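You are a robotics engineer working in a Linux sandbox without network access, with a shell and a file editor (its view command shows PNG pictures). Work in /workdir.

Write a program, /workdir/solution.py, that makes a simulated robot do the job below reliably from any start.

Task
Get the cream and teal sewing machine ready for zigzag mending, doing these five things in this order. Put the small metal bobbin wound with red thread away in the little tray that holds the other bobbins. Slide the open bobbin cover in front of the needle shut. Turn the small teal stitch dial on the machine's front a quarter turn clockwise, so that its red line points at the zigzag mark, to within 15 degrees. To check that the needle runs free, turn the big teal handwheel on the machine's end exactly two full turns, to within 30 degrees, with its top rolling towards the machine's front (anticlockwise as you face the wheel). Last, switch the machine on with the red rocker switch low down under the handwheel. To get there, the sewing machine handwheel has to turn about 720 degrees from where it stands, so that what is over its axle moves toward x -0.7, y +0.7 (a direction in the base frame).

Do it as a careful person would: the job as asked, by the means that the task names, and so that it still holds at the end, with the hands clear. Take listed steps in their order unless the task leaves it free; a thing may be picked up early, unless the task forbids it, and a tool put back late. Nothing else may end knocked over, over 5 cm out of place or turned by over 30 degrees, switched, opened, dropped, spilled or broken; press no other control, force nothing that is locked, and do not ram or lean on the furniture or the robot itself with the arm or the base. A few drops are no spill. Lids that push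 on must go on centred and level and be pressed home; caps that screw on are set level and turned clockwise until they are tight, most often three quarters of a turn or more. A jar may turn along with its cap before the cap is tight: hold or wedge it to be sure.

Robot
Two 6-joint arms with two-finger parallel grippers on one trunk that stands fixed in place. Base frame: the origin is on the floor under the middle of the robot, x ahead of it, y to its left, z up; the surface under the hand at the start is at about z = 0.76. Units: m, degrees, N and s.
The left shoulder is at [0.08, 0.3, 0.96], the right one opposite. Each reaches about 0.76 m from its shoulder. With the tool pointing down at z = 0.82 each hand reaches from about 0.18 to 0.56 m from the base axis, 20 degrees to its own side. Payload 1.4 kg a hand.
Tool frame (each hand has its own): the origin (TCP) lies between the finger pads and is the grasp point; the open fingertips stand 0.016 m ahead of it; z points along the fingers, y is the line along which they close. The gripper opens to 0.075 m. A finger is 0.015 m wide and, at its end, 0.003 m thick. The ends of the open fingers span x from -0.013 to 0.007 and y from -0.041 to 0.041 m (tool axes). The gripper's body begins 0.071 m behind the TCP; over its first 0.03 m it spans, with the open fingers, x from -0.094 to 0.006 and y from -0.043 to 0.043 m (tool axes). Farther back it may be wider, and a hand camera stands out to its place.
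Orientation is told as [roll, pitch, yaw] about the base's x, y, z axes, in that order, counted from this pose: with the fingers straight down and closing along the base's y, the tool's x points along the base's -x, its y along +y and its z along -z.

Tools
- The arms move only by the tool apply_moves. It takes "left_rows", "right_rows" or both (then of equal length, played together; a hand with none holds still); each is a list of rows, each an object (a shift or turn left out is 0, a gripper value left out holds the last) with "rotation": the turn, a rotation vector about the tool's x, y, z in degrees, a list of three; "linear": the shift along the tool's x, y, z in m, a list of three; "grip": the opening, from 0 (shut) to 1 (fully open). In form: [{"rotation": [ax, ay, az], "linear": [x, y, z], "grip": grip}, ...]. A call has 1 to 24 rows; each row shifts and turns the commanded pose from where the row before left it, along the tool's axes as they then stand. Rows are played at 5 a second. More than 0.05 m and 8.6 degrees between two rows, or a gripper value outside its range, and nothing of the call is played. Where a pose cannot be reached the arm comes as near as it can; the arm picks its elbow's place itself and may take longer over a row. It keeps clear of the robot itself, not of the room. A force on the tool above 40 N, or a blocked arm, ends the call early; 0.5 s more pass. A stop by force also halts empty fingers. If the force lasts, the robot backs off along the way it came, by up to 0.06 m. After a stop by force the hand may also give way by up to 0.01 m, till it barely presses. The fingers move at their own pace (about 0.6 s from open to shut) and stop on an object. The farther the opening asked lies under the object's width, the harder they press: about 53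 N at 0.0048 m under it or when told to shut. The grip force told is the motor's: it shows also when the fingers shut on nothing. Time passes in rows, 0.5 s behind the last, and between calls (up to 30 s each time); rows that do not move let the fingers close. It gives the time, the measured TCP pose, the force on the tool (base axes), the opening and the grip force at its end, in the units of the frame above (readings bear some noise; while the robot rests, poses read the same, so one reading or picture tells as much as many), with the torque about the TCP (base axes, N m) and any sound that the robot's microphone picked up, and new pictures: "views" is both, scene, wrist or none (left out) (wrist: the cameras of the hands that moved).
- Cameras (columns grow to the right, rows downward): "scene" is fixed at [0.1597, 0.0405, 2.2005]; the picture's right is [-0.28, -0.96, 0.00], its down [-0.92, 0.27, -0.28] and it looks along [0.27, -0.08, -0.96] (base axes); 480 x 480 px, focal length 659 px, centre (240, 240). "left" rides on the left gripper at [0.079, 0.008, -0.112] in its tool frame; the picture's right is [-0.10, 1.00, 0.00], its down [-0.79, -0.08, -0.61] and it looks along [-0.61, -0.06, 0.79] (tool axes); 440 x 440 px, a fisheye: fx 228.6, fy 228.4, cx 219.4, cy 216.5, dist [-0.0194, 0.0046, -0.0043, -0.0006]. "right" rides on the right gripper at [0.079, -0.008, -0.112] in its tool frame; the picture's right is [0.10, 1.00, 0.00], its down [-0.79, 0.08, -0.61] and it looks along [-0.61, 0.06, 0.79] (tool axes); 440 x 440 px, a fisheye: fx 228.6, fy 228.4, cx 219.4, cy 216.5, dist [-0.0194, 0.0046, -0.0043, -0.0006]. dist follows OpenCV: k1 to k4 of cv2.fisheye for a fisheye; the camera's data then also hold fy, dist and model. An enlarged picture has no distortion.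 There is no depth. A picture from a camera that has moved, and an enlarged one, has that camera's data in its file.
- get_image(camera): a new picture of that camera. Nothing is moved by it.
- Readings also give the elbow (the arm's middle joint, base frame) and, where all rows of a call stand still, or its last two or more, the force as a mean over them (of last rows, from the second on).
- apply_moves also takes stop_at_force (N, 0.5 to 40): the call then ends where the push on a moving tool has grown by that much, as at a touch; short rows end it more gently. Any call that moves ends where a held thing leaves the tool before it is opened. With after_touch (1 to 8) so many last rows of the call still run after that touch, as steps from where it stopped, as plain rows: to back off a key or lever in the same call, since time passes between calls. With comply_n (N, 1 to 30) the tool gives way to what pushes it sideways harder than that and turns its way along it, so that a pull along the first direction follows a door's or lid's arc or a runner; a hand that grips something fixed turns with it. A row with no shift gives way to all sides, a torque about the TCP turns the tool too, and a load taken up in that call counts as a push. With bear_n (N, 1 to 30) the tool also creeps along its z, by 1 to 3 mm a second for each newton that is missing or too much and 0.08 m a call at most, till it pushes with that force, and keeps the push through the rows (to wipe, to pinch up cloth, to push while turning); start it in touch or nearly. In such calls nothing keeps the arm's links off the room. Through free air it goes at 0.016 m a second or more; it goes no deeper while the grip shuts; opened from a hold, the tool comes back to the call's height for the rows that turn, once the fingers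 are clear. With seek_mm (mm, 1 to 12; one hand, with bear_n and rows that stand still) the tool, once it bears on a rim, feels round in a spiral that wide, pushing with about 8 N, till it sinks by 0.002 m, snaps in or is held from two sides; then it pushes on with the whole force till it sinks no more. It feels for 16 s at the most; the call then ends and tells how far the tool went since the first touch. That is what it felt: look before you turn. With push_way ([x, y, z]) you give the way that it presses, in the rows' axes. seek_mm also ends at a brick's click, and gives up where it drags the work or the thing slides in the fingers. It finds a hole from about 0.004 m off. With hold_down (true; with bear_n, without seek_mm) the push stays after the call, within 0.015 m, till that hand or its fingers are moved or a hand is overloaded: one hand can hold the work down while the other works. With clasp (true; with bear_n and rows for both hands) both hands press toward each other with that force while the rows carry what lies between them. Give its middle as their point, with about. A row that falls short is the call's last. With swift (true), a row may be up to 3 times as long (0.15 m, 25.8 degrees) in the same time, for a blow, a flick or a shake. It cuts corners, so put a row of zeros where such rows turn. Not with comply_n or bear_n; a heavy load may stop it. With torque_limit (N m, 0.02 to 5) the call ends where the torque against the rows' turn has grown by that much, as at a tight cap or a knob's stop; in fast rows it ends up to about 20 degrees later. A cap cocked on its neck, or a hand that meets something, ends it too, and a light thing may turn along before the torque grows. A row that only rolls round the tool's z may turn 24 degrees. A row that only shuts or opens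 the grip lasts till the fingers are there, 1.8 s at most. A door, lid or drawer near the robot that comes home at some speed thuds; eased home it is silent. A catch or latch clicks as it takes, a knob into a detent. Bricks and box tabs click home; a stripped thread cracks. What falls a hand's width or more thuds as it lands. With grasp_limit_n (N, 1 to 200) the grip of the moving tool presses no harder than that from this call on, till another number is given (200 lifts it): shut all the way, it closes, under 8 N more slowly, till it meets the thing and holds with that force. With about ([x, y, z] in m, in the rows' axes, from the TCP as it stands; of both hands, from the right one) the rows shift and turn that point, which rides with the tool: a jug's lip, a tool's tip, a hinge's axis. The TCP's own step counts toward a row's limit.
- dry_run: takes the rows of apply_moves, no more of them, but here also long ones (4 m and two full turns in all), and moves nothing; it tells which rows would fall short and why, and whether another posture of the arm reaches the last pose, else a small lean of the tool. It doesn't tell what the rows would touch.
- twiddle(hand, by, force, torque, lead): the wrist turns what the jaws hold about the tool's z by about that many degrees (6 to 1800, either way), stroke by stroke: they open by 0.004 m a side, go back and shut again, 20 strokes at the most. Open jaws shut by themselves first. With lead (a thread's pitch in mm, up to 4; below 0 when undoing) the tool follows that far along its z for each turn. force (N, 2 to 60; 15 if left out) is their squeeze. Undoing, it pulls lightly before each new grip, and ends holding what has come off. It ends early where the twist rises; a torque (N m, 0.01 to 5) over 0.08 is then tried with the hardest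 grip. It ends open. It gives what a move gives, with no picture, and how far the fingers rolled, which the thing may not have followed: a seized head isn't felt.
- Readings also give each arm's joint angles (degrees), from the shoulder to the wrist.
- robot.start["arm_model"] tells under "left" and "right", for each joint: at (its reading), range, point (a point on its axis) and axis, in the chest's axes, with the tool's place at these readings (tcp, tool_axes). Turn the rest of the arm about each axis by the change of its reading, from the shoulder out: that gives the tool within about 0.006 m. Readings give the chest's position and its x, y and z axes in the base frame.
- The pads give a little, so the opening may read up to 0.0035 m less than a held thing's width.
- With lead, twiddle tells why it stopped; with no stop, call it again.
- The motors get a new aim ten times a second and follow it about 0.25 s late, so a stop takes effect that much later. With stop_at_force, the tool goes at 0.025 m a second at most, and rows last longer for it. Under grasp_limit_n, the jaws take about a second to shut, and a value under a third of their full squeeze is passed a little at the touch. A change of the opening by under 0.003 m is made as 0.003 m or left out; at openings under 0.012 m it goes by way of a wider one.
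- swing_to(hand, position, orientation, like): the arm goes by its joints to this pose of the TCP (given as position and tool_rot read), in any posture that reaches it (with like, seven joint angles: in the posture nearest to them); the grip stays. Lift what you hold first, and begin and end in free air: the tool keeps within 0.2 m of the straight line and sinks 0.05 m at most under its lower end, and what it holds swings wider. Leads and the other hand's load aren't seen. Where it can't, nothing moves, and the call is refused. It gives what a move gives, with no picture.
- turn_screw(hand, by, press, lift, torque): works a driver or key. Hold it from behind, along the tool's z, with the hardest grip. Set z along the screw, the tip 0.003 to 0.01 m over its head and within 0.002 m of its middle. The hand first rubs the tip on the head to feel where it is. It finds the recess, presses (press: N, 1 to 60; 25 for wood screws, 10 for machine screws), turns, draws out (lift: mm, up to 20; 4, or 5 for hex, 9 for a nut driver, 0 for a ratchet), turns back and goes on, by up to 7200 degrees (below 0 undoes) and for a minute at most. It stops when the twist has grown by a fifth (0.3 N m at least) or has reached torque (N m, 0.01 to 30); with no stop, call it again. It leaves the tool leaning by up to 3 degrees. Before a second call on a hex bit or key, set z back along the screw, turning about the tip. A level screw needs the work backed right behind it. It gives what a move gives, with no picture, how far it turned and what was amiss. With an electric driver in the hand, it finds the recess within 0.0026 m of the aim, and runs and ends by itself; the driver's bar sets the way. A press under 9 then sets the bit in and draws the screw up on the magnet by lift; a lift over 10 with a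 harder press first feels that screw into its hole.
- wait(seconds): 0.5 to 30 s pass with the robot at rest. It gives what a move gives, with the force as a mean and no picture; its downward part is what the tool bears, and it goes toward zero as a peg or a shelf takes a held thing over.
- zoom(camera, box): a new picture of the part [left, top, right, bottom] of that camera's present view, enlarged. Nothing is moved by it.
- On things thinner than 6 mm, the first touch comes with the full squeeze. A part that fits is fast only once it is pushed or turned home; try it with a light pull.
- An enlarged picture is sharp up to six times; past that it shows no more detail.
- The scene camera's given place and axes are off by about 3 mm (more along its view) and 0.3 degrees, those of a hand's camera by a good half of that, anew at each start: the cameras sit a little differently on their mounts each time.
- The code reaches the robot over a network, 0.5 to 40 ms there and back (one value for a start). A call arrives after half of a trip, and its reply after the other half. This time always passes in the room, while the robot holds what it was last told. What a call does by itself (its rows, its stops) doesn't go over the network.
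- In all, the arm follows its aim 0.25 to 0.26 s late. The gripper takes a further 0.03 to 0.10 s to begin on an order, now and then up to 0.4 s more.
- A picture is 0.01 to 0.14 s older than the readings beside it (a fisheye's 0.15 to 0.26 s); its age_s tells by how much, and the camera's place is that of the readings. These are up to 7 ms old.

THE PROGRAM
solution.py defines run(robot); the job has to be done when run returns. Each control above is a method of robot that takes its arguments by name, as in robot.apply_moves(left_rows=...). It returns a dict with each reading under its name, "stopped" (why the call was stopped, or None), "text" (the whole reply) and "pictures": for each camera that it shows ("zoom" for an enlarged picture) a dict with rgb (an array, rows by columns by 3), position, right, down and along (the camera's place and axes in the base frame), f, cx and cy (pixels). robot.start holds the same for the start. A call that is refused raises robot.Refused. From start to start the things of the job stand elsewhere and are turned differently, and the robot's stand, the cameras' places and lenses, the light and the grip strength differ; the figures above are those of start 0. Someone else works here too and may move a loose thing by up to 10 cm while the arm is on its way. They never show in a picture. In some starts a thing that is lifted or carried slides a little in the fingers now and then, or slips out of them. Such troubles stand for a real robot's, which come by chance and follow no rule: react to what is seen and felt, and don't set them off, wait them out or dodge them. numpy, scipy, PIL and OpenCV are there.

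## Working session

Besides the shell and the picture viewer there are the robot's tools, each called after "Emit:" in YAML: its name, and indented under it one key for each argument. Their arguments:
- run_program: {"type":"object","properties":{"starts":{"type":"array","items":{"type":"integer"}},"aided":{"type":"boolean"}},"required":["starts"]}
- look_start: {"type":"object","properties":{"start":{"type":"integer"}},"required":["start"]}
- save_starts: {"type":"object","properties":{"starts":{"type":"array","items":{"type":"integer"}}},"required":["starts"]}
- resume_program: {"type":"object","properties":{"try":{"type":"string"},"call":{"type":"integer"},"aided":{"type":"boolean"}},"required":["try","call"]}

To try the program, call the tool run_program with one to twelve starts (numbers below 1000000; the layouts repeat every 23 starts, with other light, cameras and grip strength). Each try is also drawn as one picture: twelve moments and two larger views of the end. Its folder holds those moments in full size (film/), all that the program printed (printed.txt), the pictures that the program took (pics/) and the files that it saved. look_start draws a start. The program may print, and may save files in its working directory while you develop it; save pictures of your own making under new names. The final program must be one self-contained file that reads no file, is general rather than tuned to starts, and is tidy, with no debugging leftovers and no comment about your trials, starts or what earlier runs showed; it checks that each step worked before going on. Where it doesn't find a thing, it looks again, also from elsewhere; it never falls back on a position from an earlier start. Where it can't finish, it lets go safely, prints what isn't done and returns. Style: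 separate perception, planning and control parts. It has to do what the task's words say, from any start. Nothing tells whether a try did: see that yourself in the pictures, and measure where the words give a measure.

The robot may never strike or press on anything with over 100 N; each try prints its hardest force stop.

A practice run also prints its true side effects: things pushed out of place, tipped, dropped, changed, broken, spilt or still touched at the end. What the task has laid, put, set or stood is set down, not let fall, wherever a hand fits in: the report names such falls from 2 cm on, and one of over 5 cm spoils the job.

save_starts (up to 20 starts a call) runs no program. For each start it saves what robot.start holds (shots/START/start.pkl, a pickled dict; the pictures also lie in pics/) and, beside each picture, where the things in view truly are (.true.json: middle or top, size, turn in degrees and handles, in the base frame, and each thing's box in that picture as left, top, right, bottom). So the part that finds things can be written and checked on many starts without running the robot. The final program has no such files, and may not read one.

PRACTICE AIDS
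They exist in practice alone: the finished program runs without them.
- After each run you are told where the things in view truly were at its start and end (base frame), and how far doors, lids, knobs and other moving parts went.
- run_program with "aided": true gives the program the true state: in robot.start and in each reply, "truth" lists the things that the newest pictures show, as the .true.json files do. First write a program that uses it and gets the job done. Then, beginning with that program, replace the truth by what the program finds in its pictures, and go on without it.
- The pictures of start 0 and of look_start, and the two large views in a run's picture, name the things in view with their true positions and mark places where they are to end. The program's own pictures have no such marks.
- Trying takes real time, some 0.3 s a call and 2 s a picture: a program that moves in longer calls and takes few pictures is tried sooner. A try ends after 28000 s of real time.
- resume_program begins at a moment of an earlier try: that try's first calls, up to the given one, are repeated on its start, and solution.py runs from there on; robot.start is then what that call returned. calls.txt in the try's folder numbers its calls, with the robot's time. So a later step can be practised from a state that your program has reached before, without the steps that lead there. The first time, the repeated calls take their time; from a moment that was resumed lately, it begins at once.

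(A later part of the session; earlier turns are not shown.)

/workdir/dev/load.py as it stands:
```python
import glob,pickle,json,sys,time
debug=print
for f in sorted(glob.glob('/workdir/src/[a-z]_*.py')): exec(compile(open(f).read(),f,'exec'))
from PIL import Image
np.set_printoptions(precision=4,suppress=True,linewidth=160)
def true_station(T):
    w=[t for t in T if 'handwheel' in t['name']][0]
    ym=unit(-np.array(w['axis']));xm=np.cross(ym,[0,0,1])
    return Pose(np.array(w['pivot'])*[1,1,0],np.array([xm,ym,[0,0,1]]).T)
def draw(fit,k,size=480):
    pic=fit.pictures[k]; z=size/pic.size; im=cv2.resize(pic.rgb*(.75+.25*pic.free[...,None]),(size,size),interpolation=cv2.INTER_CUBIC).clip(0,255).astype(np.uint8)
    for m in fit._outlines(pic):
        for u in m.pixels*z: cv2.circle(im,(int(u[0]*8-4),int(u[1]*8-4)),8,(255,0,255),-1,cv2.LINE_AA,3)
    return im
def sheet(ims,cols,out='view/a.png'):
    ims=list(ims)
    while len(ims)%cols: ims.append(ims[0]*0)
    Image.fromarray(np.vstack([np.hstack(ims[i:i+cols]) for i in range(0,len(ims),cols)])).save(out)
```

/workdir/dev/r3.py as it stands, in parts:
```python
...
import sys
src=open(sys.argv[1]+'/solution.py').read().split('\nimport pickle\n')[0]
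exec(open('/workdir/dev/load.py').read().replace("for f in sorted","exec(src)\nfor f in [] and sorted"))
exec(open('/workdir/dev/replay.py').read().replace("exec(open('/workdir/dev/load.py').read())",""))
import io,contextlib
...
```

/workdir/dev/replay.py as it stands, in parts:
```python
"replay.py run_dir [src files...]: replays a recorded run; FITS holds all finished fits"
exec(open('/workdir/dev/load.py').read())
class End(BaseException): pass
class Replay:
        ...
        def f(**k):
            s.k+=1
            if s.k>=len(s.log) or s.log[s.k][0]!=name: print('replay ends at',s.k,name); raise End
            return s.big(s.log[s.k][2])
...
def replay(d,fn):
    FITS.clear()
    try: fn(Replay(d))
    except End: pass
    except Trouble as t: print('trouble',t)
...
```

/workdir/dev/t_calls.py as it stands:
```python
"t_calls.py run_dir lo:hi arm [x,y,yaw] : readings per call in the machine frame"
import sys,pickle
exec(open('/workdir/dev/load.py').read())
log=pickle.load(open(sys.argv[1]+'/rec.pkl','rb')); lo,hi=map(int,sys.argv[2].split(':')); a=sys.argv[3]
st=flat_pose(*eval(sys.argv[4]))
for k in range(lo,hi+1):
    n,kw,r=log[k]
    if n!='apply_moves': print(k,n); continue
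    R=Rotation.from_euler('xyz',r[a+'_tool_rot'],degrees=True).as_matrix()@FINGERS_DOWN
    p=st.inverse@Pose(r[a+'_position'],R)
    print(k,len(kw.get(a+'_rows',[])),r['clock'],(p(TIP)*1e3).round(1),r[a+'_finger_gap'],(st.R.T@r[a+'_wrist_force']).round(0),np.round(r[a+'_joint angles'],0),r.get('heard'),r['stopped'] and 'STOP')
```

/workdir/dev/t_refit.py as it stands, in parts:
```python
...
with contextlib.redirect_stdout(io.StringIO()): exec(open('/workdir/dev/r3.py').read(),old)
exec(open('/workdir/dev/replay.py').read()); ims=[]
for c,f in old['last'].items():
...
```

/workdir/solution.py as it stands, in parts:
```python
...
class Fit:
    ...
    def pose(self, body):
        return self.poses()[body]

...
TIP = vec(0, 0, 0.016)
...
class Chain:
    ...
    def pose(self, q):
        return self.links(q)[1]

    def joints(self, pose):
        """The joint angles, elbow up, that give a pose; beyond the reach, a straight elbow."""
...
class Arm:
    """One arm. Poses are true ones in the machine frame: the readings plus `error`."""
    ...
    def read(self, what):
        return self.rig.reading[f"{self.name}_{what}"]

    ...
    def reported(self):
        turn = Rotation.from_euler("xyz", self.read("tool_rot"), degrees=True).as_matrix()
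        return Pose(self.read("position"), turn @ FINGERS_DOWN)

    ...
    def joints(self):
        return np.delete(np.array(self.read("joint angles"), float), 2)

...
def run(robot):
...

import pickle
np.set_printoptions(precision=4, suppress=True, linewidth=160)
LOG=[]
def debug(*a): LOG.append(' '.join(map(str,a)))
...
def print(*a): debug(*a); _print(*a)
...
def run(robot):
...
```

Emit:
run_program:
  starts: [46,50,51,55,57,66]

```text
start 46: the program ran to its end; ended at 609 s after 465 calls; force stops 0; side effects: bobbin tray was pushed out of place; picture: runs/018_start46/film.png
truly, at the start (base frame, m): bobbin middle [0.569, 0.117, 0.766], turned 166.0 degrees; bobbin tray top [0.665, 0.212, 0.763], turned 135.0 degrees; sewing machine bobbin cover middle [0.73, 0.104, 0.837], slid to 0.042 (shut 0.0, open 0.042); sewing machine stitch dial middle [0.563, -0.129, 0.96], turned to 0.0 degrees (shut 0.0, open 180.0); sewing machine handwheel middle [0.572, -0.234, 1.0], turned to -0.0 degrees (shut 0.0, open 360.0); sewing machine power switch middle [0.563, -0.215, 0.805], turned to -7.0 degrees (shut -7.0, open 7.0); pin cushion middle [0.349, -0.29, 0.78]; folded top middle [0.507, -0.411, 0.836], turned -129.0 degrees; folded shirt middle [0.502, -0.414, 0.813], turned -128.0 degrees; folded jeans middle [0.502, -0.409, 0.78], turned -130.0 degrees; thread spool middle [0.327, -0.143, 0.786], turned 135.0 degrees; thread spool middle [0.277, -0.164, 0.786], turned 135.0 degrees; thread spool middle [0.348, -0.093, 0.786], turned 135.0 degrees; bobbin middle [0.614, 0.234, 0.77], turned 45.0 degrees; bobbin middle [0.643, 0.262, 0.77], turned 45.0 degrees; sewing desk right top drawer middle [0.413, -0.173, 0.623], slid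 to 0.0 (shut 0.0, open 0.343)
truly, at the end (base frame, m): bobbin middle [0.596, 0.168, 0.77], turned 148.0 degrees; bobbin tray top [0.615, 0.179, 0.763], turned 167.0 degrees; sewing machine bobbin cover middle [0.76, 0.074, 0.837], slid to 0.0 (shut 0.0, open 0.042); sewing machine stitch dial middle [0.564, -0.129, 0.96], turned to 90.0 degrees (shut 0.0, open 180.0); sewing machine handwheel middle [0.572, -0.234, 1.0], turned to 717.4 degrees (shut 0.0, open 360.0); sewing machine power switch middle [0.563, -0.215, 0.805], turned to 7.0 degrees (shut -7.0, open 7.0); pin cushion middle [0.349, -0.29, 0.78]; folded top middle [0.507, -0.411, 0.836], turned -129.0 degrees; folded shirt middle [0.502, -0.414, 0.813], turned -128.0 degrees; folded jeans middle [0.502, -0.409, 0.78], turned -130.0 degrees; thread spool middle [0.277, -0.164, 0.786], turned 135.0 degrees; thread spool middle [0.327, -0.143, 0.786], turned 135.0 degrees; thread spool middle [0.348, -0.093, 0.786], turned 135.0 degrees; sewing machine plug middle [0.685, -0.43, 0.89], turned -135.0 degrees; bobbin middle [0.57, 0.21, 0.77], turned 77.0 degrees; bobbin middle [0.561, 0.171, 0.77], turned 77.0 degrees
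truly, parts that move: sewing machine bobbin cover slides from 0 (shut) to 42 (open) mm: 42 at the start, -0 to 42 on the way, 0 at the end; sewing machine stitch dial turns from 0 (shut) to 180 (open) degrees: 0 at the start, 0 to 90.7 on the way, 90 at the end; sewing machine handwheel turns from 0 (shut) to 360 (open) degrees: -0 at the start, -0 to 717.4 on the way, 717.4 at the end; sewing machine power switch turns from -7 (shut) to 7 (open) degrees: -7 at the start, -7 to 7 on the way, 7 at the end; sewing desk right top drawer slides from 0 (shut) to 343 (open) mm: 0 at the start, 0 to 0 on the way, 0 at the end; sewing machine speed slider slides from 0 (shut) to 50 (open) mm: 0 at the start, 0 to 0 on the way, 0 at the end; sewing machine start button slides from 0 (shut) to 2 (open) mm: -0 at the start, -0 to -0 on the way, -0 at the end; sewing machine needle bar slides from 0 (shut) to 11 (open) mm: 0 at the start, 0 to 0 on the way, 0 at the end
Trying to put the red bobbin in the tray: the left arm doesn't reach that far.
Trying to put the red bobbin in the tray: the left arm doesn't reach that far.
All done.

start 50: the program ran to its end; ended at 552 s after 432 calls; force stops 0; side effects: none; picture: runs/018_start50/film.png
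truly, at the start (base frame, m): bobbin middle [0.6, 0.107, 0.766], turned -54.0 degrees; bobbin tray top [0.665, 0.212, 0.763], turned 135.0 degrees; sewing machine bobbin cover middle [0.73, 0.104, 0.837], slid to 0.042 (shut 0.0, open 0.042); sewing machine stitch dial middle [0.563, -0.129, 0.96], turned to 0.0 degrees (shut 0.0, open 180.0); sewing machine handwheel middle [0.572, -0.234, 1.0], turned to -0.0 degrees (shut 0.0, open 360.0); sewing machine power switch middle [0.563, -0.215, 0.805], turned to -7.0 degrees (shut -7.0, open 7.0); pin cushion middle [0.349, -0.29, 0.78]; folded top middle [0.507, -0.411, 0.836], turned -129.0 degrees; folded shirt middle [0.502, -0.414, 0.813], turned -128.0 degrees; folded jeans middle [0.502, -0.409, 0.78], turned -130.0 degrees; thread spool middle [0.327, -0.143, 0.786], turned 135.0 degrees; thread spool middle [0.277, -0.164, 0.786], turned 135.0 degrees; thread spool middle [0.348, -0.093, 0.786], turned 135.0 degrees; bobbin middle [0.614, 0.234, 0.77], turned 45.0 degrees; bobbin middle [0.643, 0.262, 0.77], turned 45.0 degrees; sewing desk right top drawer middle [0.413, -0.173, 0.623], slid to 0.0 (shut 0.0, open 0.343)
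truly, at the end (base frame, m): bobbin middle [0.646, 0.213, 0.77], turned -55.0 degrees; bobbin tray top [0.665, 0.212, 0.763], turned 135.0 degrees; sewing machine bobbin cover middle [0.76, 0.074, 0.837], slid to 0.0 (shut 0.0, open 0.042); sewing machine stitch dial middle [0.563, -0.129, 0.96], turned to 90.0 degrees (shut 0.0, open 180.0); sewing machine handwheel middle [0.572, -0.234, 1.0], turned to 718.8 degrees (shut 0.0, open 360.0); sewing machine power switch middle [0.563, -0.215, 0.805], turned to 7.0 degrees (shut -7.0, open 7.0); pin cushion middle [0.349, -0.29, 0.78]; folded top middle [0.507, -0.411, 0.836], turned -129.0 degrees; folded shirt middle [0.502, -0.414, 0.813], turned -128.0 degrees; thread spool middle [0.277, -0.164, 0.786], turned 135.0 degrees; folded jeans middle [0.502, -0.409, 0.78], turned -130.0 degrees; thread spool middle [0.327, -0.143, 0.786], turned 135.0 degrees; thread spool middle [0.348, -0.093, 0.786], turned 135.0 degrees; sewing machine plug middle [0.685, -0.43, 0.89], turned -135.0 degrees; bobbin middle [0.615, 0.234, 0.77], turned 45.0 degrees
truly, parts that move: sewing machine bobbin cover slides from 0 (shut) to 42 (open) mm: 42 at the start, -0 to 42 on the way, 0 at the end; sewing machine stitch dial turns from 0 (shut) to 180 (open) degrees: 0 at the start, 0 to 90.3 on the way, 90 at the end; sewing machine handwheel turns from 0 (shut) to 360 (open) degrees: -0 at the start, -0.1 to 718.8 on the way, 718.8 at the end; sewing machine power switch turns from -7 (shut) to 7 (open) degrees: -7 at the start, -7 to 7 on the way, 7 at the end; sewing desk right top drawer slides from 0 (shut) to 343 (open) mm: 0 at the start, 0 to 0 on the way, 0 at the end; sewing machine speed slider slides from 0 (shut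) to 50 (open) mm: 0 at the start, 0 to 0 on the way, 0 at the end; sewing machine start button slides from 0 (shut) to 2 (open) mm: -0 at the start, -0 to -0 on the way, -0 at the end; sewing machine needle bar slides from 0 (shut) to 11 (open) mm: 0 at the start, 0 to 0.6 on the way, 0.6 at the end
All done.

start 51: the program ran to its end; ended at 532 s after 433 calls; force stops 1, the hardest at 40 N; side effects: none; picture: runs/018_start51/film.png
truly, at the start (base frame, m): bobbin middle [0.69, 0.219, 0.766], turned -10.0 degrees; bobbin tray top [0.735, 0.283, 0.763], turned 135.0 degrees; sewing machine bobbin cover middle [0.801, 0.175, 0.837], slid to 0.042 (shut 0.0, open 0.042); sewing machine stitch dial middle [0.634, -0.059, 0.96], turned to 0.0 degrees (shut 0.0, open 180.0); sewing machine handwheel middle [0.642, -0.164, 1.0], turned to -0.0 degrees (shut 0.0, open 360.0); sewing machine power switch middle [0.633, -0.145, 0.805], turned to -7.0 degrees (shut -7.0, open 7.0); pin cushion middle [0.42, -0.219, 0.78]; folded top middle [0.578, -0.34, 0.836], turned -129.0 degrees; folded shirt middle [0.573, -0.343, 0.813], turned -128.0 degrees; folded jeans middle [0.573, -0.338, 0.78], turned -130.0 degrees; thread spool middle [0.348, -0.093, 0.786], turned 135.0 degrees; thread spool middle [0.397, -0.072, 0.786], turned 135.0 degrees; thread spool middle [0.419, -0.023, 0.786], turned 135.0 degrees; bobbin middle [0.685, 0.305, 0.77], turned 45.0 degrees; bobbin middle [0.713, 0.333, 0.77], turned 45.0 degrees; sewing desk right top drawer middle [0.484, -0.102, 0.623], slid to 0.0 (shut 0.0, open 0.343)
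truly, at the end (base frame, m): bobbin middle [0.714, 0.29, 0.77], turned -17.0 degrees; bobbin tray top [0.735, 0.283, 0.763], turned 135.0 degrees; sewing machine bobbin cover middle [0.831, 0.145, 0.837], slid to 0.0 (shut 0.0, open 0.042); sewing machine stitch dial middle [0.634, -0.059, 0.96], turned to 90.0 degrees (shut 0.0, open 180.0); sewing machine handwheel middle [0.642, -0.164, 1.0], turned to 718.5 degrees (shut 0.0, open 360.0); sewing machine power switch middle [0.633, -0.145, 0.805], turned to 7.0 degrees (shut -7.0, open 7.0); pin cushion middle [0.42, -0.219, 0.78]; folded top middle [0.578, -0.34, 0.836], turned -129.0 degrees; folded shirt middle [0.573, -0.343, 0.813], turned -128.0 degrees; folded jeans middle [0.573, -0.338, 0.78], turned -130.0 degrees; thread spool middle [0.348, -0.093, 0.786], turned 135.0 degrees; thread spool middle [0.397, -0.072, 0.786], turned 135.0 degrees
truly, parts that move: sewing machine bobbin cover slides from 0 (shut) to 42 (open) mm: 42 at the start, -0 to 42 on the way, 0 at the end; sewing machine stitch dial turns from 0 (shut) to 180 (open) degrees: 0 at the start, 0 to 91.2 on the way, 90 at the end; sewing machine handwheel turns from 0 (shut) to 360 (open) degrees: -0 at the start, -0.1 to 718.5 on the way, 718.5 at the end; sewing machine power switch turns from -7 (shut) to 7 (open) degrees: -7 at the start, -7 to 7 on the way, 7 at the end; sewing desk right top drawer slides from 0 (shut) to 343 (open) mm: 0 at the start, 0 to 0 on the way, 0 at the end; sewing machine speed slider slides from 0 (shut) to 50 (open) mm: 0 at the start, 0 to 0 on the way, 0 at the end; sewing machine start button slides from 0 (shut) to 2 (open) mm: -0 at the start, -0 to -0 on the way, -0 at the end; sewing machine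 needle bar slides from 0 (shut) to 11 (open) mm: 0 at the start, 0 to 0.6 on the way, 0.6 at the end
STOP 128 stopped in row 2 (left hand): the force on the tool passed its limit at 40 N (the readings are from after the stop); the commanded pose is now the measured one
All done.

start 55: the program ran to its end; ended at 739 s after 614 calls; force stops 0; side effects: none; picture: runs/018_start55/film.png
truly, at the start (base frame, m): bobbin middle [0.544, 0.181, 0.766], turned -101.0 degrees; bobbin tray top [0.52, 0.32, 0.763], turned 180.0 degrees; sewing machine bobbin cover middle [0.643, 0.29, 0.837], slid to 0.042 (shut 0.0, open 0.042); sewing machine stitch dial middle [0.69, 0.007, 0.96], turned to 0.0 degrees (shut 0.0, open 180.0); sewing machine handwheel middle [0.77, -0.062, 1.0], turned to -0.0 degrees (shut 0.0, open 360.0); sewing machine power switch middle [0.75, -0.054, 0.805], turned to -7.0 degrees (shut -7.0, open 7.0); bobbin middle [0.469, 0.3, 0.77], turned 90.0 degrees; bobbin middle [0.469, 0.34, 0.77], turned 90.0 degrees; bobbin middle [0.503, 0.34, 0.77], turned 90.0 degrees; thread spool middle [0.512, -0.22, 0.786], turned -180.0 degrees; bobbin tray middle [0.52, 0.32, 0.766], turned 180.0 degrees; bobbin middle [0.537, 0.3, 0.77], turned 90.0 degrees; bobbin middle [0.537, 0.34, 0.77], turned 90.0 degrees; bobbin middle [0.571, 0.3, 0.77], turned 90.0 degrees; bobbin middle [0.571, 0.34, 0.77], turned 90.0 degrees; thread spool middle [0.532, -0.17, 0.786], turned -180.0 degrees
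truly, at the end (base frame, m): bobbin middle [0.501, 0.309, 0.77], turned -104.0 degrees; bobbin tray top [0.52, 0.32, 0.763], turned 180.0 degrees; sewing machine bobbin cover middle [0.685, 0.29, 0.837], slid to 0.0 (shut 0.0, open 0.042); sewing machine stitch dial middle [0.69, 0.007, 0.96], turned to 90.0 degrees (shut 0.0, open 180.0); sewing machine handwheel middle [0.77, -0.062, 1.0], turned to 710.9 degrees (shut 0.0, open 360.0); sewing machine power switch middle [0.75, -0.054, 0.805], turned to 7.0 degrees (shut -7.0, open 7.0); bobbin middle [0.469, 0.34, 0.77], turned 90.0 degrees; bobbin middle [0.469, 0.3, 0.77], turned 90.0 degrees; bobbin middle [0.503, 0.34, 0.77], turned 90.0 degrees; bobbin tray middle [0.52, 0.32, 0.766], turned 180.0 degrees; thread spool middle [0.512, -0.22, 0.786], turned -180.0 degrees; bobbin middle [0.537, 0.34, 0.77], turned 90.0 degrees; bobbin middle [0.537, 0.3, 0.77], turned 90.0 degrees; bobbin middle [0.571, 0.34, 0.77], turned 90.0 degrees; bobbin middle [0.571, 0.3, 0.77], turned 90.0 degrees; thread spool middle [0.532, -0.17, 0.786], turned -180.0 degrees
truly, parts that move: sewing machine bobbin cover slides from 0 (shut) to 42 (open) mm: 42 at the start, -0 to 42 on the way, 0 at the end; sewing machine stitch dial turns from 0 (shut) to 180 (open) degrees: 0 at the start, 0 to 90.2 on the way, 90 at the end; sewing machine handwheel turns from 0 (shut) to 360 (open) degrees: -0 at the start, -0 to 710.9 on the way, 710.9 at the end; sewing machine power switch turns from -7 (shut) to 7 (open) degrees: -7 at the start, -7 to 7 on the way, 7 at the end; sewing machine start button slides from 0 (shut) to 2 (open) mm: -0 at the start, -0 to -0 on the way, -0 at the end; sewing machine speed slider slides from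 0 (shut) to 50 (open) mm: 0 at the start, 0 to 0 on the way, 0 at the end; sewing machine needle bar slides from 0 (shut) to 11 (open) mm: 0 at the start, 0 to 0.7 on the way, 0.7 at the end; sewing machine presser foot slides from 0 (shut) to 12 (open) mm: 12 at the start, 11.9 to 12 on the way, 11.9 at the end
All done.

start 57: the program ran to its end; ended at 530 s after 403 calls; force stops 0; side effects: none; picture: runs/018_start57/film.png
truly, at the start (base frame, m): bobbin middle [0.674, 0.216, 0.766], turned -119.0 degrees; bobbin tray top [0.735, 0.283, 0.763], turned 135.0 degrees; sewing machine bobbin cover middle [0.801, 0.175, 0.837], slid to 0.042 (shut 0.0, open 0.042); sewing machine stitch dial middle [0.634, -0.059, 0.96], turned to 0.0 degrees (shut 0.0, open 180.0); sewing machine handwheel middle [0.642, -0.164, 1.0], turned to -0.0 degrees (shut 0.0, open 360.0); sewing machine power switch middle [0.633, -0.145, 0.805], turned to -7.0 degrees (shut -7.0, open 7.0); pin cushion middle [0.42, -0.219, 0.78]; folded top middle [0.578, -0.34, 0.836], turned -129.0 degrees; folded shirt middle [0.573, -0.343, 0.813], turned -128.0 degrees; folded jeans middle [0.573, -0.338, 0.78], turned -130.0 degrees; thread spool middle [0.348, -0.093, 0.786], turned 135.0 degrees; thread spool middle [0.397, -0.072, 0.786], turned 135.0 degrees; thread spool middle [0.419, -0.023, 0.786], turned 135.0 degrees; bobbin middle [0.685, 0.305, 0.77], turned 45.0 degrees; bobbin middle [0.713, 0.333, 0.77], turned 45.0 degrees; sewing desk right top drawer middle [0.484, -0.102, 0.623], slid to 0.0 (shut 0.0, open 0.343)
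truly, at the end (base frame, m): bobbin middle [0.717, 0.288, 0.77], turned -117.0 degrees; bobbin tray top [0.735, 0.283, 0.763], turned 135.0 degrees; sewing machine bobbin cover middle [0.831, 0.145, 0.837], slid to 0.0 (shut 0.0, open 0.042); sewing machine stitch dial middle [0.634, -0.059, 0.96], turned to 90.0 degrees (shut 0.0, open 180.0); sewing machine handwheel middle [0.642, -0.164, 1.0], turned to 718.7 degrees (shut 0.0, open 360.0); sewing machine power switch middle [0.633, -0.145, 0.805], turned to 7.0 degrees (shut -7.0, open 7.0); pin cushion middle [0.42, -0.219, 0.78]; folded top middle [0.578, -0.34, 0.836], turned -129.0 degrees; folded shirt middle [0.573, -0.343, 0.813], turned -128.0 degrees; folded jeans middle [0.573, -0.338, 0.78], turned -130.0 degrees; thread spool middle [0.348, -0.093, 0.786], turned 135.0 degrees; thread spool middle [0.397, -0.072, 0.786], turned 135.0 degrees
truly, parts that move: sewing machine bobbin cover slides from 0 (shut) to 42 (open) mm: 42 at the start, -0 to 42 on the way, 0 at the end; sewing machine stitch dial turns from 0 (shut) to 180 (open) degrees: 0 at the start, 0 to 90.6 on the way, 90 at the end; sewing machine handwheel turns from 0 (shut) to 360 (open) degrees: -0 at the start, -0 to 718.7 on the way, 718.7 at the end; sewing machine power switch turns from -7 (shut) to 7 (open) degrees: -7 at the start, -7 to 7 on the way, 7 at the end; sewing desk right top drawer slides from 0 (shut) to 343 (open) mm: 0 at the start, 0 to 0 on the way, 0 at the end; sewing machine speed slider slides from 0 (shut) to 50 (open) mm: 0 at the start, 0 to 0 on the way, 0 at the end; sewing machine start button slides from 0 (shut) to 2 (open) mm: -0 at the start, -0 to -0 on the way, -0 at the end; sewing machine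 needle bar slides from 0 (shut) to 11 (open) mm: 0 at the start, 0 to 0.6 on the way, 0.6 at the end
All done.

start 66: the program ran to its end; ended at 545 s after 448 calls; force stops 0; side effects: none; picture: runs/018_start66/film.png
truly, at the start (base frame, m): bobbin middle [0.38, 0.231, 0.766], turned -42.0 degrees; bobbin tray top [0.37, 0.37, 0.763], turned 180.0 degrees; sewing machine bobbin cover middle [0.493, 0.34, 0.837], slid to 0.042 (shut 0.0, open 0.042); sewing machine stitch dial middle [0.54, 0.057, 0.96], turned to 0.0 degrees (shut 0.0, open 180.0); sewing machine handwheel middle [0.62, -0.012, 1.0], turned to -0.0 degrees (shut 0.0, open 360.0); sewing machine power switch middle [0.6, -0.004, 0.805], turned to -7.0 degrees (shut -7.0, open 7.0); bobbin middle [0.387, 0.35, 0.77], turned 90.0 degrees; bobbin middle [0.421, 0.35, 0.77], turned 90.0 degrees; bobbin tray middle [0.37, 0.37, 0.766], turned 180.0 degrees; bobbin middle [0.387, 0.39, 0.77], turned 90.0 degrees; bobbin middle [0.319, 0.35, 0.77], turned 90.0 degrees; bobbin middle [0.421, 0.39, 0.77], turned 90.0 degrees; bobbin middle [0.353, 0.39, 0.77], turned 90.0 degrees; bobbin middle [0.319, 0.39, 0.77], turned 90.0 degrees; thread spool middle [0.362, -0.17, 0.786], turned -180.0 degrees; pin cushion middle [0.502, -0.208, 0.78]
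truly, at the end (base frame, m): bobbin middle [0.356, 0.357, 0.77], turned -42.0 degrees; bobbin tray top [0.37, 0.37, 0.763], turned 180.0 degrees; sewing machine bobbin cover middle [0.535, 0.34, 0.837], slid to 0.0 (shut 0.0, open 0.042); sewing machine stitch dial middle [0.54, 0.057, 0.96], turned to 90.0 degrees (shut 0.0, open 180.0); sewing machine handwheel middle [0.62, -0.012, 1.0], turned to 714.6 degrees (shut 0.0, open 360.0); sewing machine power switch middle [0.6, -0.004, 0.805], turned to 7.0 degrees (shut -7.0, open 7.0); bobbin middle [0.319, 0.39, 0.77], turned 90.0 degrees; bobbin middle [0.319, 0.35, 0.77], turned 90.0 degrees; bobbin middle [0.353, 0.39, 0.77], turned 90.0 degrees; bobbin middle [0.387, 0.39, 0.77], turned 90.0 degrees; sewing machine start button middle [0.562, 0.338, 0.95], slid to -0.0 (shut 0.0, open 0.002); bobbin middle [0.387, 0.35, 0.77], turned 90.0 degrees; bobbin tray middle [0.37, 0.37, 0.766], turned 180.0 degrees; bobbin middle [0.421, 0.39, 0.77], turned 90.0 degrees; bobbin middle [0.421, 0.35, 0.77], turned 90.0 degrees; sewing machine speed slider middle [0.56, 0.232, 1.011], slid to 0.0 (shut 0.0, open 0.05)
truly, parts that move: sewing machine bobbin cover slides from 0 (shut) to 42 (open) mm: 42 at the start, -0 to 42 on the way, 0 at the end; sewing machine stitch dial turns from 0 (shut) to 180 (open) degrees: 0 at the start, 0 to 90.2 on the way, 90 at the end; sewing machine handwheel turns from 0 (shut) to 360 (open) degrees: -0 at the start, -0.1 to 714.6 on the way, 714.6 at the end; sewing machine power switch turns from -7 (shut) to 7 (open) degrees: -7 at the start, -7 to 7 on the way, 7 at the end; sewing machine start button slides from 0 (shut) to 2 (open) mm: -0 at the start, -0 to -0 on the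 way, -0 at the end; sewing machine speed slider slides from 0 (shut) to 50 (open) mm: 0 at the start, 0 to 0 on the way, 0 at the end; sewing machine foot lever turns from 0 (shut) to 60 (open) degrees: 60 at the start, 59.7 to 60 on the way, 59.7 at the end; sewing machine needle bar slides from 0 (shut) to 11 (open) mm: 0 at the start, 0 to 0.6 on the way, 0.6 at the end
All done.
```

```bash
cd /workdir && head -30 runs/018_start46/log.txt; python dev/t_calls.py runs/018_start46 1:95 left "(0.58,-0.226,-45)" | grep -v -E "get_image|zoom"
```

```text
   9  bobbin [-253.4  235.1  758.8] [  4.8 -11.1   4.6] [ 4.7 -3.7 -1.3]
  12  spot [-16.5 -12.    0. ] 17.8 [-253.   369.8    0. ]
  21  bobbin [-253.2  234.8  761.3] [  7.6 -10.9  10.7] [ 3.9 -2.7 -1.3]
  32  bobbin [-254.   235.8  761. ] [ 6.7 -9.5 11.7] [ 4.  -3.  -1.2]
  39  gap 0.0195 [ 0.5  1.4 -0.8]
  48  over [-9.5 -3.4 22.2] 0.0195
  48 Trying to put the red bobbin in the tray: the left arm doesn't reach that far.
  64  bobbin None [  1.8 -13.1   8.2] [ 4.8 -2.4 -1.3]
  67  bobbin None [  1.8 -13.1   8.2] [ 4.8 -2.4 -1.3]
  70  bobbin None [  1.8 -13.1   8.2] [ 4.8 -2.4 -1.3]
  73  bobbin [-253.4  237.8  757.7] [  4.6 -10.4   3.8] [ 4.8 -3.6 -1.4]
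  76  spot [-16.8 -17.9   0. ] 18.1 [-293.8  293.7    0. ]
  80  bobbin [-252.4  239.1  759. ] [  5.8 -11.1   2.3] [ 4.7 -3.6 -2.1]
  80 Trying to put the red bobbin in the tray: the left arm doesn't reach that far.
  84  bobbin [-250.9  235.7  760.4] [ 11.9 -13.6   5.5] [ 3.7 -3.4 -1.2]
  87  spot [-15.4 -16.    0. ] 18.9 [-260.4  311.2    0. ]
  91  bobbin [-251.5  237.9  759. ] [ 8.6 -9.   8.2] [ 5.  -3.2 -1. ]
  95  bobbin [-249.8  236.4  758.4] [ 9.  -9.3  8.2] [ 5.1 -2.9 -0.6]
 104  gap 0.0185 [-0.8  0.8 -1.4]
 113  over [-0.8  1.  28.9] 0.0185
 116  down [ 0.7 -0.7 -0.5] 0.0185
 121  bobbin [-268.8  289.5  765.2] [  8.3 -11.1   6. ] [ 3.6 -3.6 -1.6]
 121 done put the red bobbin in the tray 144.9
 124  cover 42.4 (73, np.float64(0.8588235294117647))
 144   R [-15.8  -0.1  -0.1] [ 0.1  0.4 -0.7  1.1  0.4  0.3]
 145   R [-12.3   0.9  -0.4] [ 0.   0.4 -0.7  0.9  0.1  0.1]
 146   R [-8.7  1.4  2.2] [ 0.1  0.6 -0.4  0.5  0.  -0.1]
 147   R [-5.4 -1.4  0.8] [-0.   0.8 -0.6  0.5 -0.1 -0.1]
 148   R [-3.3 -0.8 -1. ] [-0.   0.7 -0.8  0.8 -0.1 -0. ]
 149   N 0.0 [-1.6 -0.3 -0.5]
1 5 1.6 [-506.4  239.4  951.3] 0.0749 [ 2.  4. -1.] [ 0. 24.  0. 78. 79. 90. -0.] None None
2 0 3.1 [-506.4  239.6  951.3] 0.0749 [ 1.  2. -2.] [ 0. 24.  0. 78. 79. 90. -0.] None None
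3 0 6.8 [-506.3  239.6  951.5] 0.0749 [ 0.  1. -1.] [ 0. 24.  0. 78. 79. 90. -0.] None None
4 16 10.7 [-99.3 237.8 945.5] 0.0749 [-7. -2. -1.] [ 20.  57.   0.  43.  22.  69. -13.] None None
7 10 13.6 [-243.1  288.7  825.5] 0.0749 [-0. -1.  2.] [ 12.  66.   0.  36.  57.  72. -30.] None None
10 21 18.8 [-281.5  341.4  809.1] 0.0749 [-5. -4.  1.] [  11.   76.    0.   18.   79.   83. -107.] None None
13 24 24.5 [-278.9  262.3  840.5] 0.0399 [ 3.  3. -0.] [ 18.  52.   0.  57.  50.  93. -12.] None None
14 11 27.2 [-242.9  250.9  807.9] 0.0399 [-7. -5.  0.] [19. 55.  0. 62. 38. 95. 15.] None None
15 2 28.2 [-239.3  252.2  812.2] 0.0399 [ 1.  2. -1.] [19. 55.  0. 61. 38. 96. 16.] None None
16 2 29.1 [-241.3  251.4  810.1] 0.0399 [ 9.  5. -0.] [19. 54.  0. 62. 38. 96. 16.] None None
17 2 30.1 [-243.6  251.2  809.1] 0.0399 [ 1. -1. -1.] [19. 55.  0. 62. 38. 96. 16.] None None
18 2 31.1 [-242.8  251.2  809.5] 0.0399 [ 3.  1. -1.] [19. 55.  0. 62. 38. 96. 16.] None None
19 2 32.0 [-241.8  252.3  810.3] 0.0399 [ 4.  2. -1.] [19. 54.  0. 62. 38. 95. 16.] None None
22 3 33.5 [-253.3  244.2  798.6] 0.0399 [ 6.  2. -1.] [19. 53.  0. 66. 36. 96. 15.] None None
23 2 34.4 [-254.3  243.7  803.1] 0.0399 [ 6.  3. -1.] [20. 52.  0. 67. 36. 96. 15.] None None
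24 2 35.4 [-254.2  243.2  802.8] 0.0399 [-3. -0.  1.] [20. 53.  0. 66. 36. 96. 15.] None None
25 2 36.3 [-252.8  244.4  804.7] 0.0399 [-1. -1.  2.] [19. 53.  0. 66. 37. 96. 15.] None None
26 5 37.9 [-253.8  243.2  763.7] 0.0399 [1. 1. 2.] [20. 56.  0. 70. 30. 96. 15.] None None
27 2 38.8 [-254.6  244.1  763.3] 0.0399 [ 3.  2. -1.] [19. 56.  0. 70. 30. 96. 15.] None None
28 2 39.8 [-254.8  243.2  764. ] 0.0399 [-1. -1. -1.] [20. 56.  0. 69. 30. 96. 15.] None None
29 2 40.7 [-249.2  245.2  768.7] 0.0399 [ 2.  1. -2.] [20. 56.  0. 69. 30. 96. 15.] None None
30 2 41.7 [-255.8  243.8  764.1] 0.0399 [ 7.  3. -1.] [19. 56.  0. 70. 30. 96. 15.] None None
33 2 42.9 [-254.9  242.   764.1] 0.0399 [-6. -2.  1.] [20. 56.  0. 69. 31. 96. 15.] None None
34 2 43.9 [-252.7  242.7  763.6] 0.0399 [-6. -2.  1.] [20. 57.  0. 68. 31. 95. 15.] None None
35 2 44.8 [-252.7  243.   763.9] 0.0399 [ 2.  1. -1.] [20. 56.  0. 68. 31. 95. 15.] None None
36 2 45.8 [-252.1  243.8  763.3] 0.0399 [4. 2. 1.] [20. 56.  0. 69. 30. 96. 15.] None None
37 2 46.7 [-253.3  243.3  764.1] 0.0399 [ 3.  2. -2.] [20. 56.  0. 68. 31. 96. 15.] None None
38 4 48.1 [-251.9  244.   752.9] 0.0399 [-2. -1.  2.] [20. 58.  0. 69. 28. 96. 15.] None None
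39 1 49.8 [-252.2  244.9  752.8] 0.0195 [-2.  0.  2.] [20. 58.  0. 69. 29. 96. 15.] None None
40 9 52.2 [-254.7  242.3  779.1] 0.0195 [ 1.  0. -3.] [20. 55.  0. 67. 34. 96. 15.] None None
41 2 53.1 [-252.2  245.6  790.5] 0.0195 [ 0.  1. -2.] [19. 54.  0. 67. 34. 96. 15.] None None
42 14 56.6 [-274.7  361.1  767.7] 0.0195 [ 8.  5. -0.] [ 8. 76.  0. 28. 54. 91.  4.] None None
43 2 57.5 [-264.5  369.3  795.3] 0.0195 [-3. -3. -1.] [ 7. 72.  0. 31. 50. 91.  4.] None None
44 2 58.5 [-270.1  365.1  776.2] 0.0195 [10.  8. -2.] [ 7. 75.  0. 28. 52. 91.  4.] None None
45 2 59.6 [-266.6  368.7  793.5] 0.0195 [-12.  -9.   0.] [ 7. 72.  0. 31. 51. 91.  4.] None None
46 2 60.6 [-267.8  366.4  781.6] 0.0195 [6. 4. 1.] [ 8. 75.  0. 28. 52. 91.  4.] None None
49 5 62.4 [-267.9  366.3  781.4] 0.0195 [ 5.  2. -0.] [ 8. 75.  0. 28. 52. 91.  4.] None None
50 2 63.3 [-267.6  365.6  784.2] 0.0195 [11.  9. -2.] [ 7. 75.  0. 27. 54. 90.  4.] None None
51 2 64.2 [-267.7  366.   793.8] 0.0195 [-4. -5. -2.] [ 7. 72.  0. 31. 51. 90.  4.] None None
52 13 67.4 [-256.9  243.6  775.4] 0.0188 [-4. -0. -3.] [19. 56.  0. 66. 35. 94. 15.] None None
53 2 68.3 [-242.7  250.8  796.6] 0.0188 [-1.  1. -2.] [19. 55.  0. 63. 36. 95. 15.] None None
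54 2 69.3 [-246.9  248.7  793.7] 0.0188 [ 5.  2. -0.] [19. 55.  0. 64. 36. 95. 15.] None None
55 11 72.1 [-248.4  248.3  753.9] 0.0188 [2. 0. 1.] [19. 59.  0. 66. 30. 95. 15.] None None
56 2 73.0 [-246.4  247.4  753.6] 0.0188 [ 2.  1. -1.] [19. 59.  0. 67. 30. 94. 14.] None None
57 2 74.0 [-246.7  247.6  753.8] 0.0188 [ 1.  1. -1.] [19. 59.  0. 67. 30. 95. 15.] None None
58 2 74.9 [-248.5  248.2  753.5] 0.0188 [-1. -0. -2.] [19. 59.  0. 67. 30. 95. 15.] None None
59 2 75.9 [-248.5  247.2  755.7] 0.0188 [ 0. -0. -2.] [19. 59.  0. 66. 31. 95. 15.] None None
60 3 77.0 [-248.3  247.   756.2] 0.0267 [-1.  0. -2.] [19. 59.  0. 66. 31. 95. 15.] None None
61 10 79.5 [-250.8  246.4  798.4] 0.0267 [ 1.  0. -3.] [19. 55.  0. 62. 39. 95. 15.] None None
62 14 83.0 [-273.8  225.4  804.2] 0.0749 [ 5.  2. -3.] [ 22.  77.   0.  17.  81.  88. -36.] None None
65 8 85.5 [-254.9  222.4  838.6] 0.0749 [-15.  -4.  -1.] [ 26.  60.   0.  44.  65.  93. -63.] None None
68 10 88.5 [-236.9  269.7  821.4] 0.0749 [8. 3. 0.] [ 20.  73.   0.  22.  76.  84. -98.] None None
71 19 93.3 [-246.9  288.7  823.6] 0.0749 [2. 2. 0.] [ 11.  65.   0.  39.  55.  72. -28.] None None
74 11 96.3 [-292.8  280.8  814.9] 0.0749 [ 0. -0.  1.] [ 19.  77.   0.  16.  82.  96. -55.] None None
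77 9 99.1 [-251.8  248.6  785.6] 0.0399 [-5. -5.  0.] [ 14.  72.   0.  32.  66.  64. -57.] None None
78 2 100.1 [-251.2  249.6  783.3] 0.0399 [-2. -3.  1.] [ 14.  72.   0.  32.  65.  64. -57.] None None
81 3 101.7 [-251.5  249.3  782.8] 0.0469 [-3. -1.  1.] [ 14.  72.   0.  33.  65.  64. -57.] None None
82 9 104.1 [-264.8  220.4  827.2] 0.0749 [ 0.  0. -2.] [ 26.  64.   0.  39.  70.  93. -62.] None None
85 8 106.7 [-273.1  295.   814.1] 0.0749 [ 2.  1. -1.] [ 17.  63.   0.  44.  64.  89. -86.] None None
88 17 111.1 [-252.   241.   808.6] 0.0396 [-8. -6.  1.] [ 13.  49.   0.  75.  28.  63. -32.] None None
89 2 112.0 [-252.4  243.1  808.5] 0.0396 [-4. -3.  1.] [ 12.  49.   0.  75.  28.  63. -32.] None None
92 2 113.4 [-250.3  242.3  806. ] 0.0396 [-3. -3.  0.] [ 12.  50.   0.  73.  29.  63. -33.] None None
93 5 114.9 [-249.8  242.6  768.6] 0.0396 [0. 0. 2.] [ 12.  54.   0.  76.  23.  62. -33.] None None
```

View /workdir/runs/018_start46/film.png

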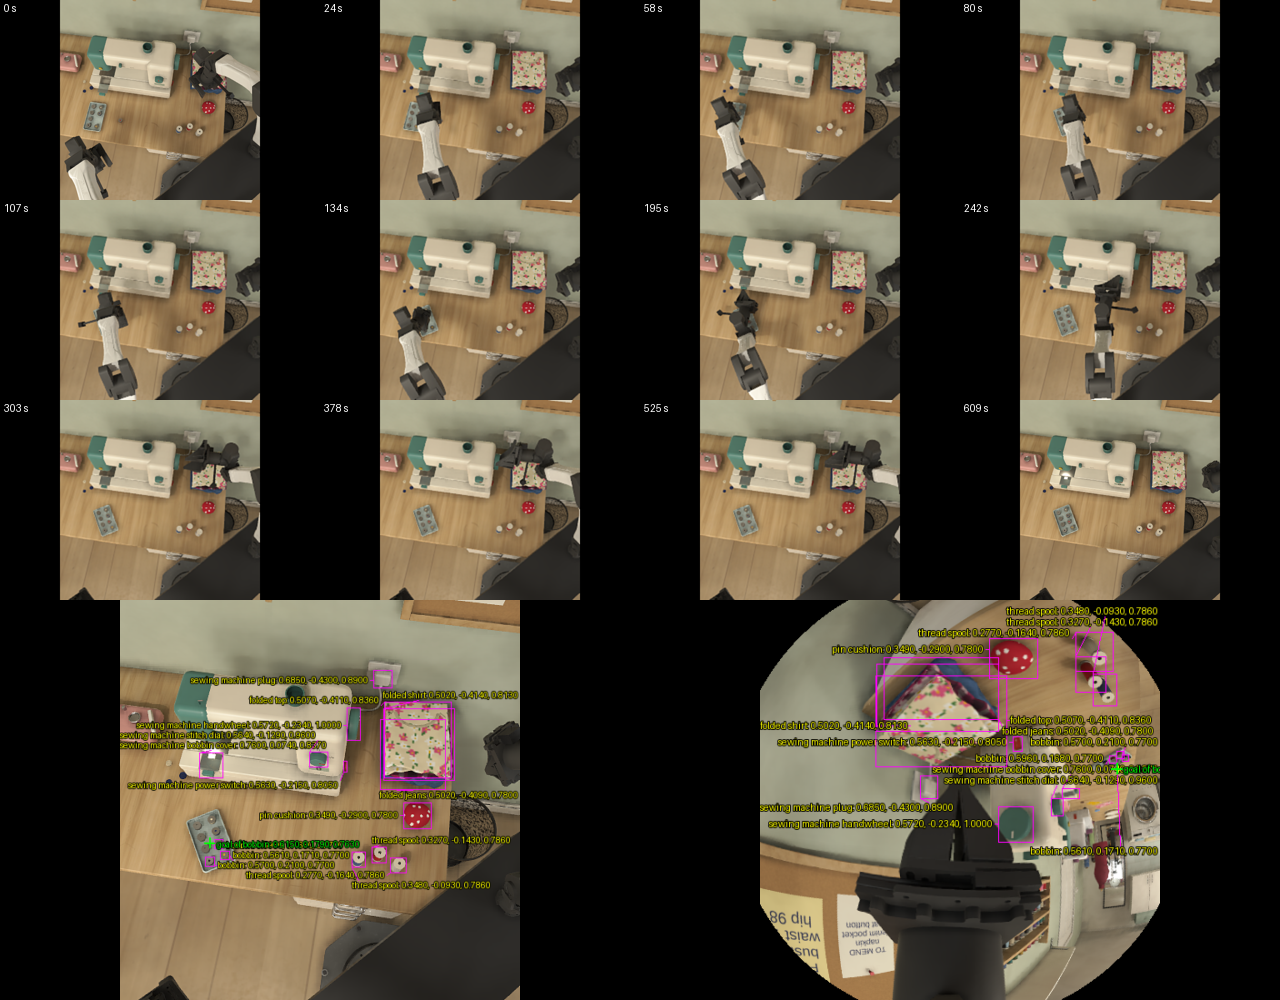

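```bash
cd /workdir && cat dev/replay.py | head -40; cat > dev/t_aim.py <<'EOF'
"t_aim.py run_dir lo:hi : aims against joints, by replay with the run's own solution"
import sys
src=open(sys.argv[1]+'/solution.py').read().split('\nimport pickle\n')[0]
exec(open('/workdir/dev/load.py').read().replace("for f in sorted","exec(src)\nfor f in [] and sorted"))
exec(open('/workdir/dev/replay.py').read().replace("exec(open('/workdir/dev/load.py').read())",""))
import io,contextlib,traceback
lo,hi=map(int,sys.argv[2].split(':'))
R=Replay(sys.argv[1]); R.log=R.log[:hi+1]; out=[]
_p=Arm.play
def play(self,aims,*a,**k):
    r=_p(self,aims,*a,**k)
    if R.k>lo:
        who=[f.name for f in traceback.extract_stack()][-4:-1]
        out.append(f"{R.k-1} {'>'.join(who)} q {self.joints.round(1)} lead {(self.aim-self.joints).round(1)} cmd-read {((self.rig.room.station.R.T@(self.chain.pose(self.aim)(TIP)-self.reported(TIP)))*1e3).round(0)} tip {(self.tip*1e3).round(0)}")
    return r
Arm.play=play
with contextlib.redirect_stdout(io.StringIO()):
    try: run(R)
    except End: pass
print('\n'.join(out))
EOF
python dev/t_aim.py runs/018_start46 38:88
```

```text
"replay.py run_dir [src files...]: replays a recorded run; FITS holds all finished fits"
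exec(open('/workdir/dev/load.py').read())
class End(BaseException): pass
class Replay:
    class Refused(Exception): pass
    def __init__(s,d):
        s.log=pickle.load(open(d+'/rec.pkl','rb')); s.k=0; s.start=s.big(s.log[0][2])
    def big(s,r):
        r=dict(r); r['pictures']={n:{**p,'rgb':cv2.imdecode(p['rgb'],1)} for n,p in r['pictures'].items()}; return r
    def __getattr__(s,name):
        def f(**k):
            s.k+=1
            if s.k>=len(s.log) or s.log[s.k][0]!=name: print('replay ends at',s.k,name); raise End
            return s.big(s.log[s.k][2])
        return f
FITS=[]
_init=Fit.__init__
def init(self,*a,**k): _init(self,*a,**k); FITS.append(self)
Fit.__init__=init
def replay(d,fn):
    FITS.clear()
    try: fn(Replay(d))
    except End: pass
    except Trouble as t: print('trouble',t)
def summary(f):
    names=sorted({m.part.name for m in f.matches})
    return ' '.join(f'{n}:{f.support(n)[0]}/{f.support(n)[1]:.2f}' for n in names)+' state '+str(f.state.round(1))
38 do>pick>grip q [19.5 57.5 69.2 28.6 95.9 14.6] lead [ 0.2  0.5  0.4 -0.  -0.1  0.3] cmd-read [-3. -4. -7.] tip [-251.  239.  765.]
39 glide>trace>follow q [19.6 55.2 67.  34.1 95.6 14.7] lead [ 0.1 -1.5 -0.6  0.5  0.1  0.2] cmd-read [ 6.  2. 16.] tip [-254.  237.  791.]
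40 place>glide>settle q [19.4 53.9 67.1 34.1 95.7 14.6] lead [ 0.  -1.1 -0.9  0.6  0.3 -0.2] cmd-read [ 4.  3. 14.] tip [-251.  240.  803.]
41 glide>trace>follow q [ 7.5 76.4 27.5 53.6 90.8  3.5] lead [-0.2 -2.3  1.7 -1.7 -0.3 -0.1] cmd-read [ 5.  6. 15.] tip [-274.  355.  780.]
42 place>glide>settle q [ 7.4 71.9 31.4 50.  90.7  3.7] lead [-0.2 -0.6 -0.1 -0.2 -0.2  0.1] cmd-read [1. 3. 7.] tip [-264.  364.  808.]
43 place>glide>settle q [ 7.4 75.4 28.  52.5 90.6  3.7] lead [-0.2 -1.4  1.3 -0.7 -0.1  0.1] cmd-read [1. 2. 8.] tip [-269.  359.  789.]
44 place>glide>settle q [ 7.3 72.4 30.6 50.9 90.6  3.8] lead [-0.1 -0.3  0.3 -0.1  0.2  0. ] cmd-read [-1.  1.  1.] tip [-266.  363.  806.]
45 place>glide>settle q [ 7.5 74.8 28.1 52.3 90.8  3.5] lead [ 0.  -0.8  1.2 -0.5  0.2 -0.1] cmd-read [-1. -0.  3.] tip [-267.  361.  794.]
48 carry_out>let_go>grip q [ 7.5 74.8 28.1 52.3 90.8  3.5] lead [ 0.  -0.8  1.2 -0.5  0.2 -0.1] cmd-read [-0. -0.  3.] tip [-272.  357.  790.]
49 glide>trace>follow q [ 7.3 75.3 26.6 53.5 90.1  3.9] lead [-0.3 -2.7  3.1 -1.7 -0.5  0.4] cmd-read [ 1.  2. 11.] tip [-272.  356.  793.]
50 let_go>glide>settle q [ 7.1 72.2 31.  51.3 89.7  4. ] lead [-0.2 -1.7  0.6 -0.7 -0.4  0.4] cmd-read [ 3.  4. 13.] tip [-272.  357.  803.]
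51 glide>trace>follow q [19.  56.1 65.9 35.2 94.5 14.6] lead [ 0.2 -1.3 -1.5  0.2  0.5  0.5] cmd-read [11.  4. 20.] tip [-261.  234.  784.]
52 let_go>glide>settle q [19.1 55.4 63.1 35.7 94.9 14.8] lead [ 0.2 -1.3 -0.7  0.4  0.5  0.5] cmd-read [ 6.  2. 15.] tip [-247.  242.  805.]
53 let_go>glide>settle q [19.2 55.1 64.1 35.8 95.2 14.9] lead [ 0.1 -1.   0.1  0.4  0.2  0.4] cmd-read [ 0. -1.  7.] tip [-251.  239.  802.]
54 glide>trace>follow q [19.  58.7 66.5 30.3 94.8 15. ] lead [-0.1  0.4  0.4 -0.4 -0.1 -0.5] cmd-read [-2. -0. -5.] tip [-252.  239.  763.]
55 let_go>glide>settle q [19.1 58.6 66.8 29.5 94.4 14.5] lead [ 0.1 -0.5 -0.7  0.4  0.3 -0.2] cmd-read [4. 2. 9.] tip [-250.  238.  762.]
56 let_go>glide>settle q [19.2 58.6 66.8 29.5 94.9 14.7] lead [-0.  -0.7 -1.1  1.1  0.2  0.3] cmd-read [ 4.  2. 11.] tip [-251.  238.  763.]
57 let_go>glide>settle q [19.  58.7 66.6 30.1 94.8 14.8] lead [-0.  -0.9 -1.3  1.3  0.3  0.3] cmd-read [ 4.  3. 14.] tip [-253.  239.  762.]
58 let_go>glide>settle q [19.1 58.7 66.  31.  94.8 14.8] lead [ 0.1 -1.1 -0.9  0.5  0.3  0.3] cmd-read [ 6.  3. 14.] tip [-253.  238.  764.]
59 let_go>release>grip q [19.2 58.7 65.9 31.1 94.9 14.8] lead [-0.  -1.1 -0.8  0.4  0.2  0.3] cmd-read [ 6.  3. 14.] tip [-252.  238.  765.]
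60 release>trace>follow q [19.1 55.4 62.  39.1 94.8 15. ] lead [-0.1 -1.4 -0.6  0.5  0.2  0. ] cmd-read [ 4.  3. 15.] tip [-255.  237.  807.]
61 tour>travel>follow q [ 21.9  76.9  17.   80.6  88.5 -36.1] lead [ 0.3 -1.8 -0.4 -0.7  0.  -0.3] cmd-read [10.  1. 18.] tip [-278.  216.  813.]
64 tour>travel>follow q [ 26.   59.7  44.5  64.7  92.8 -62.6] lead [ 0.1  1.6 -2.2  1.7  0.5 -0.5] cmd-read [-1. -0. -4.] tip [-259.  213.  847.]
67 tour>travel>follow q [ 19.7  72.6  22.4  75.9  84.2 -97.8] lead [-0.3 -1.3  1.9 -1.5 -0.  -0.6] cmd-read [2. 4. 5.] tip [-241.  261.  830.]
70 tour>travel>follow q [ 11.3  64.7  38.7  55.1  71.8 -27.9] lead [-0.2 -0.7 -0.1  0.1 -0.1  0.4] cmd-read [0. 2. 7.] tip [-251.  279.  832.]
73 tour>travel>follow q [ 19.1  77.   15.7  82.   95.6 -54.8] lead [ 0.1  1.   0.9  0.3  0.5 -0.5] cmd-read [ -6.  -3. -12.] tip [-294.  274.  819.]
76 pick>travel>follow q [ 13.7  72.   32.1  66.1  64.5 -57.4] lead [-0.3 -0.3  0.4 -0.8 -0.1 -0.2] cmd-read [1. 3. 1.] tip [-251.  235.  815.]
77 glide>trace>follow q [ 13.6  72.   32.5  65.3  64.5 -57.3] lead [-0.2  0.9 -0.2  0.   0.2  0.1] cmd-read [-3.  1. -7.] tip [-251.  236.  813.]
80 let_go>release>grip q [ 13.6  72.   32.8  65.2  64.5 -57.3] lead [-0.2  0.9 -0.5  0.1  0.2  0.1] cmd-read [-2.  2. -6.] tip [-252.  242.  785.]
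81 tour>travel>follow q [ 26.   63.5  39.4  70.   93.4 -62.3] lead [ 0.1 -0.5 -1.3  0.8  0.5 -0.2] cmd-read [ 3.  2. 11.] tip [-264.  213.  830.]
84 tour>travel>follow q [ 17.3  63.   43.5  63.7  88.9 -86.4] lead [-0.1 -1.1  0.5 -0.5  0.1 -0.2] cmd-read [1. 2. 8.] tip [-267.  285.  820.]
87 pick>travel>follow q [ 12.6  49.1  75.2  27.8  63.1 -32.3] lead [-0.   0.7 -1.   0.1  0.5  0.1] cmd-read [ 2.  3. -2.] tip [-246.  232.  815.]
```

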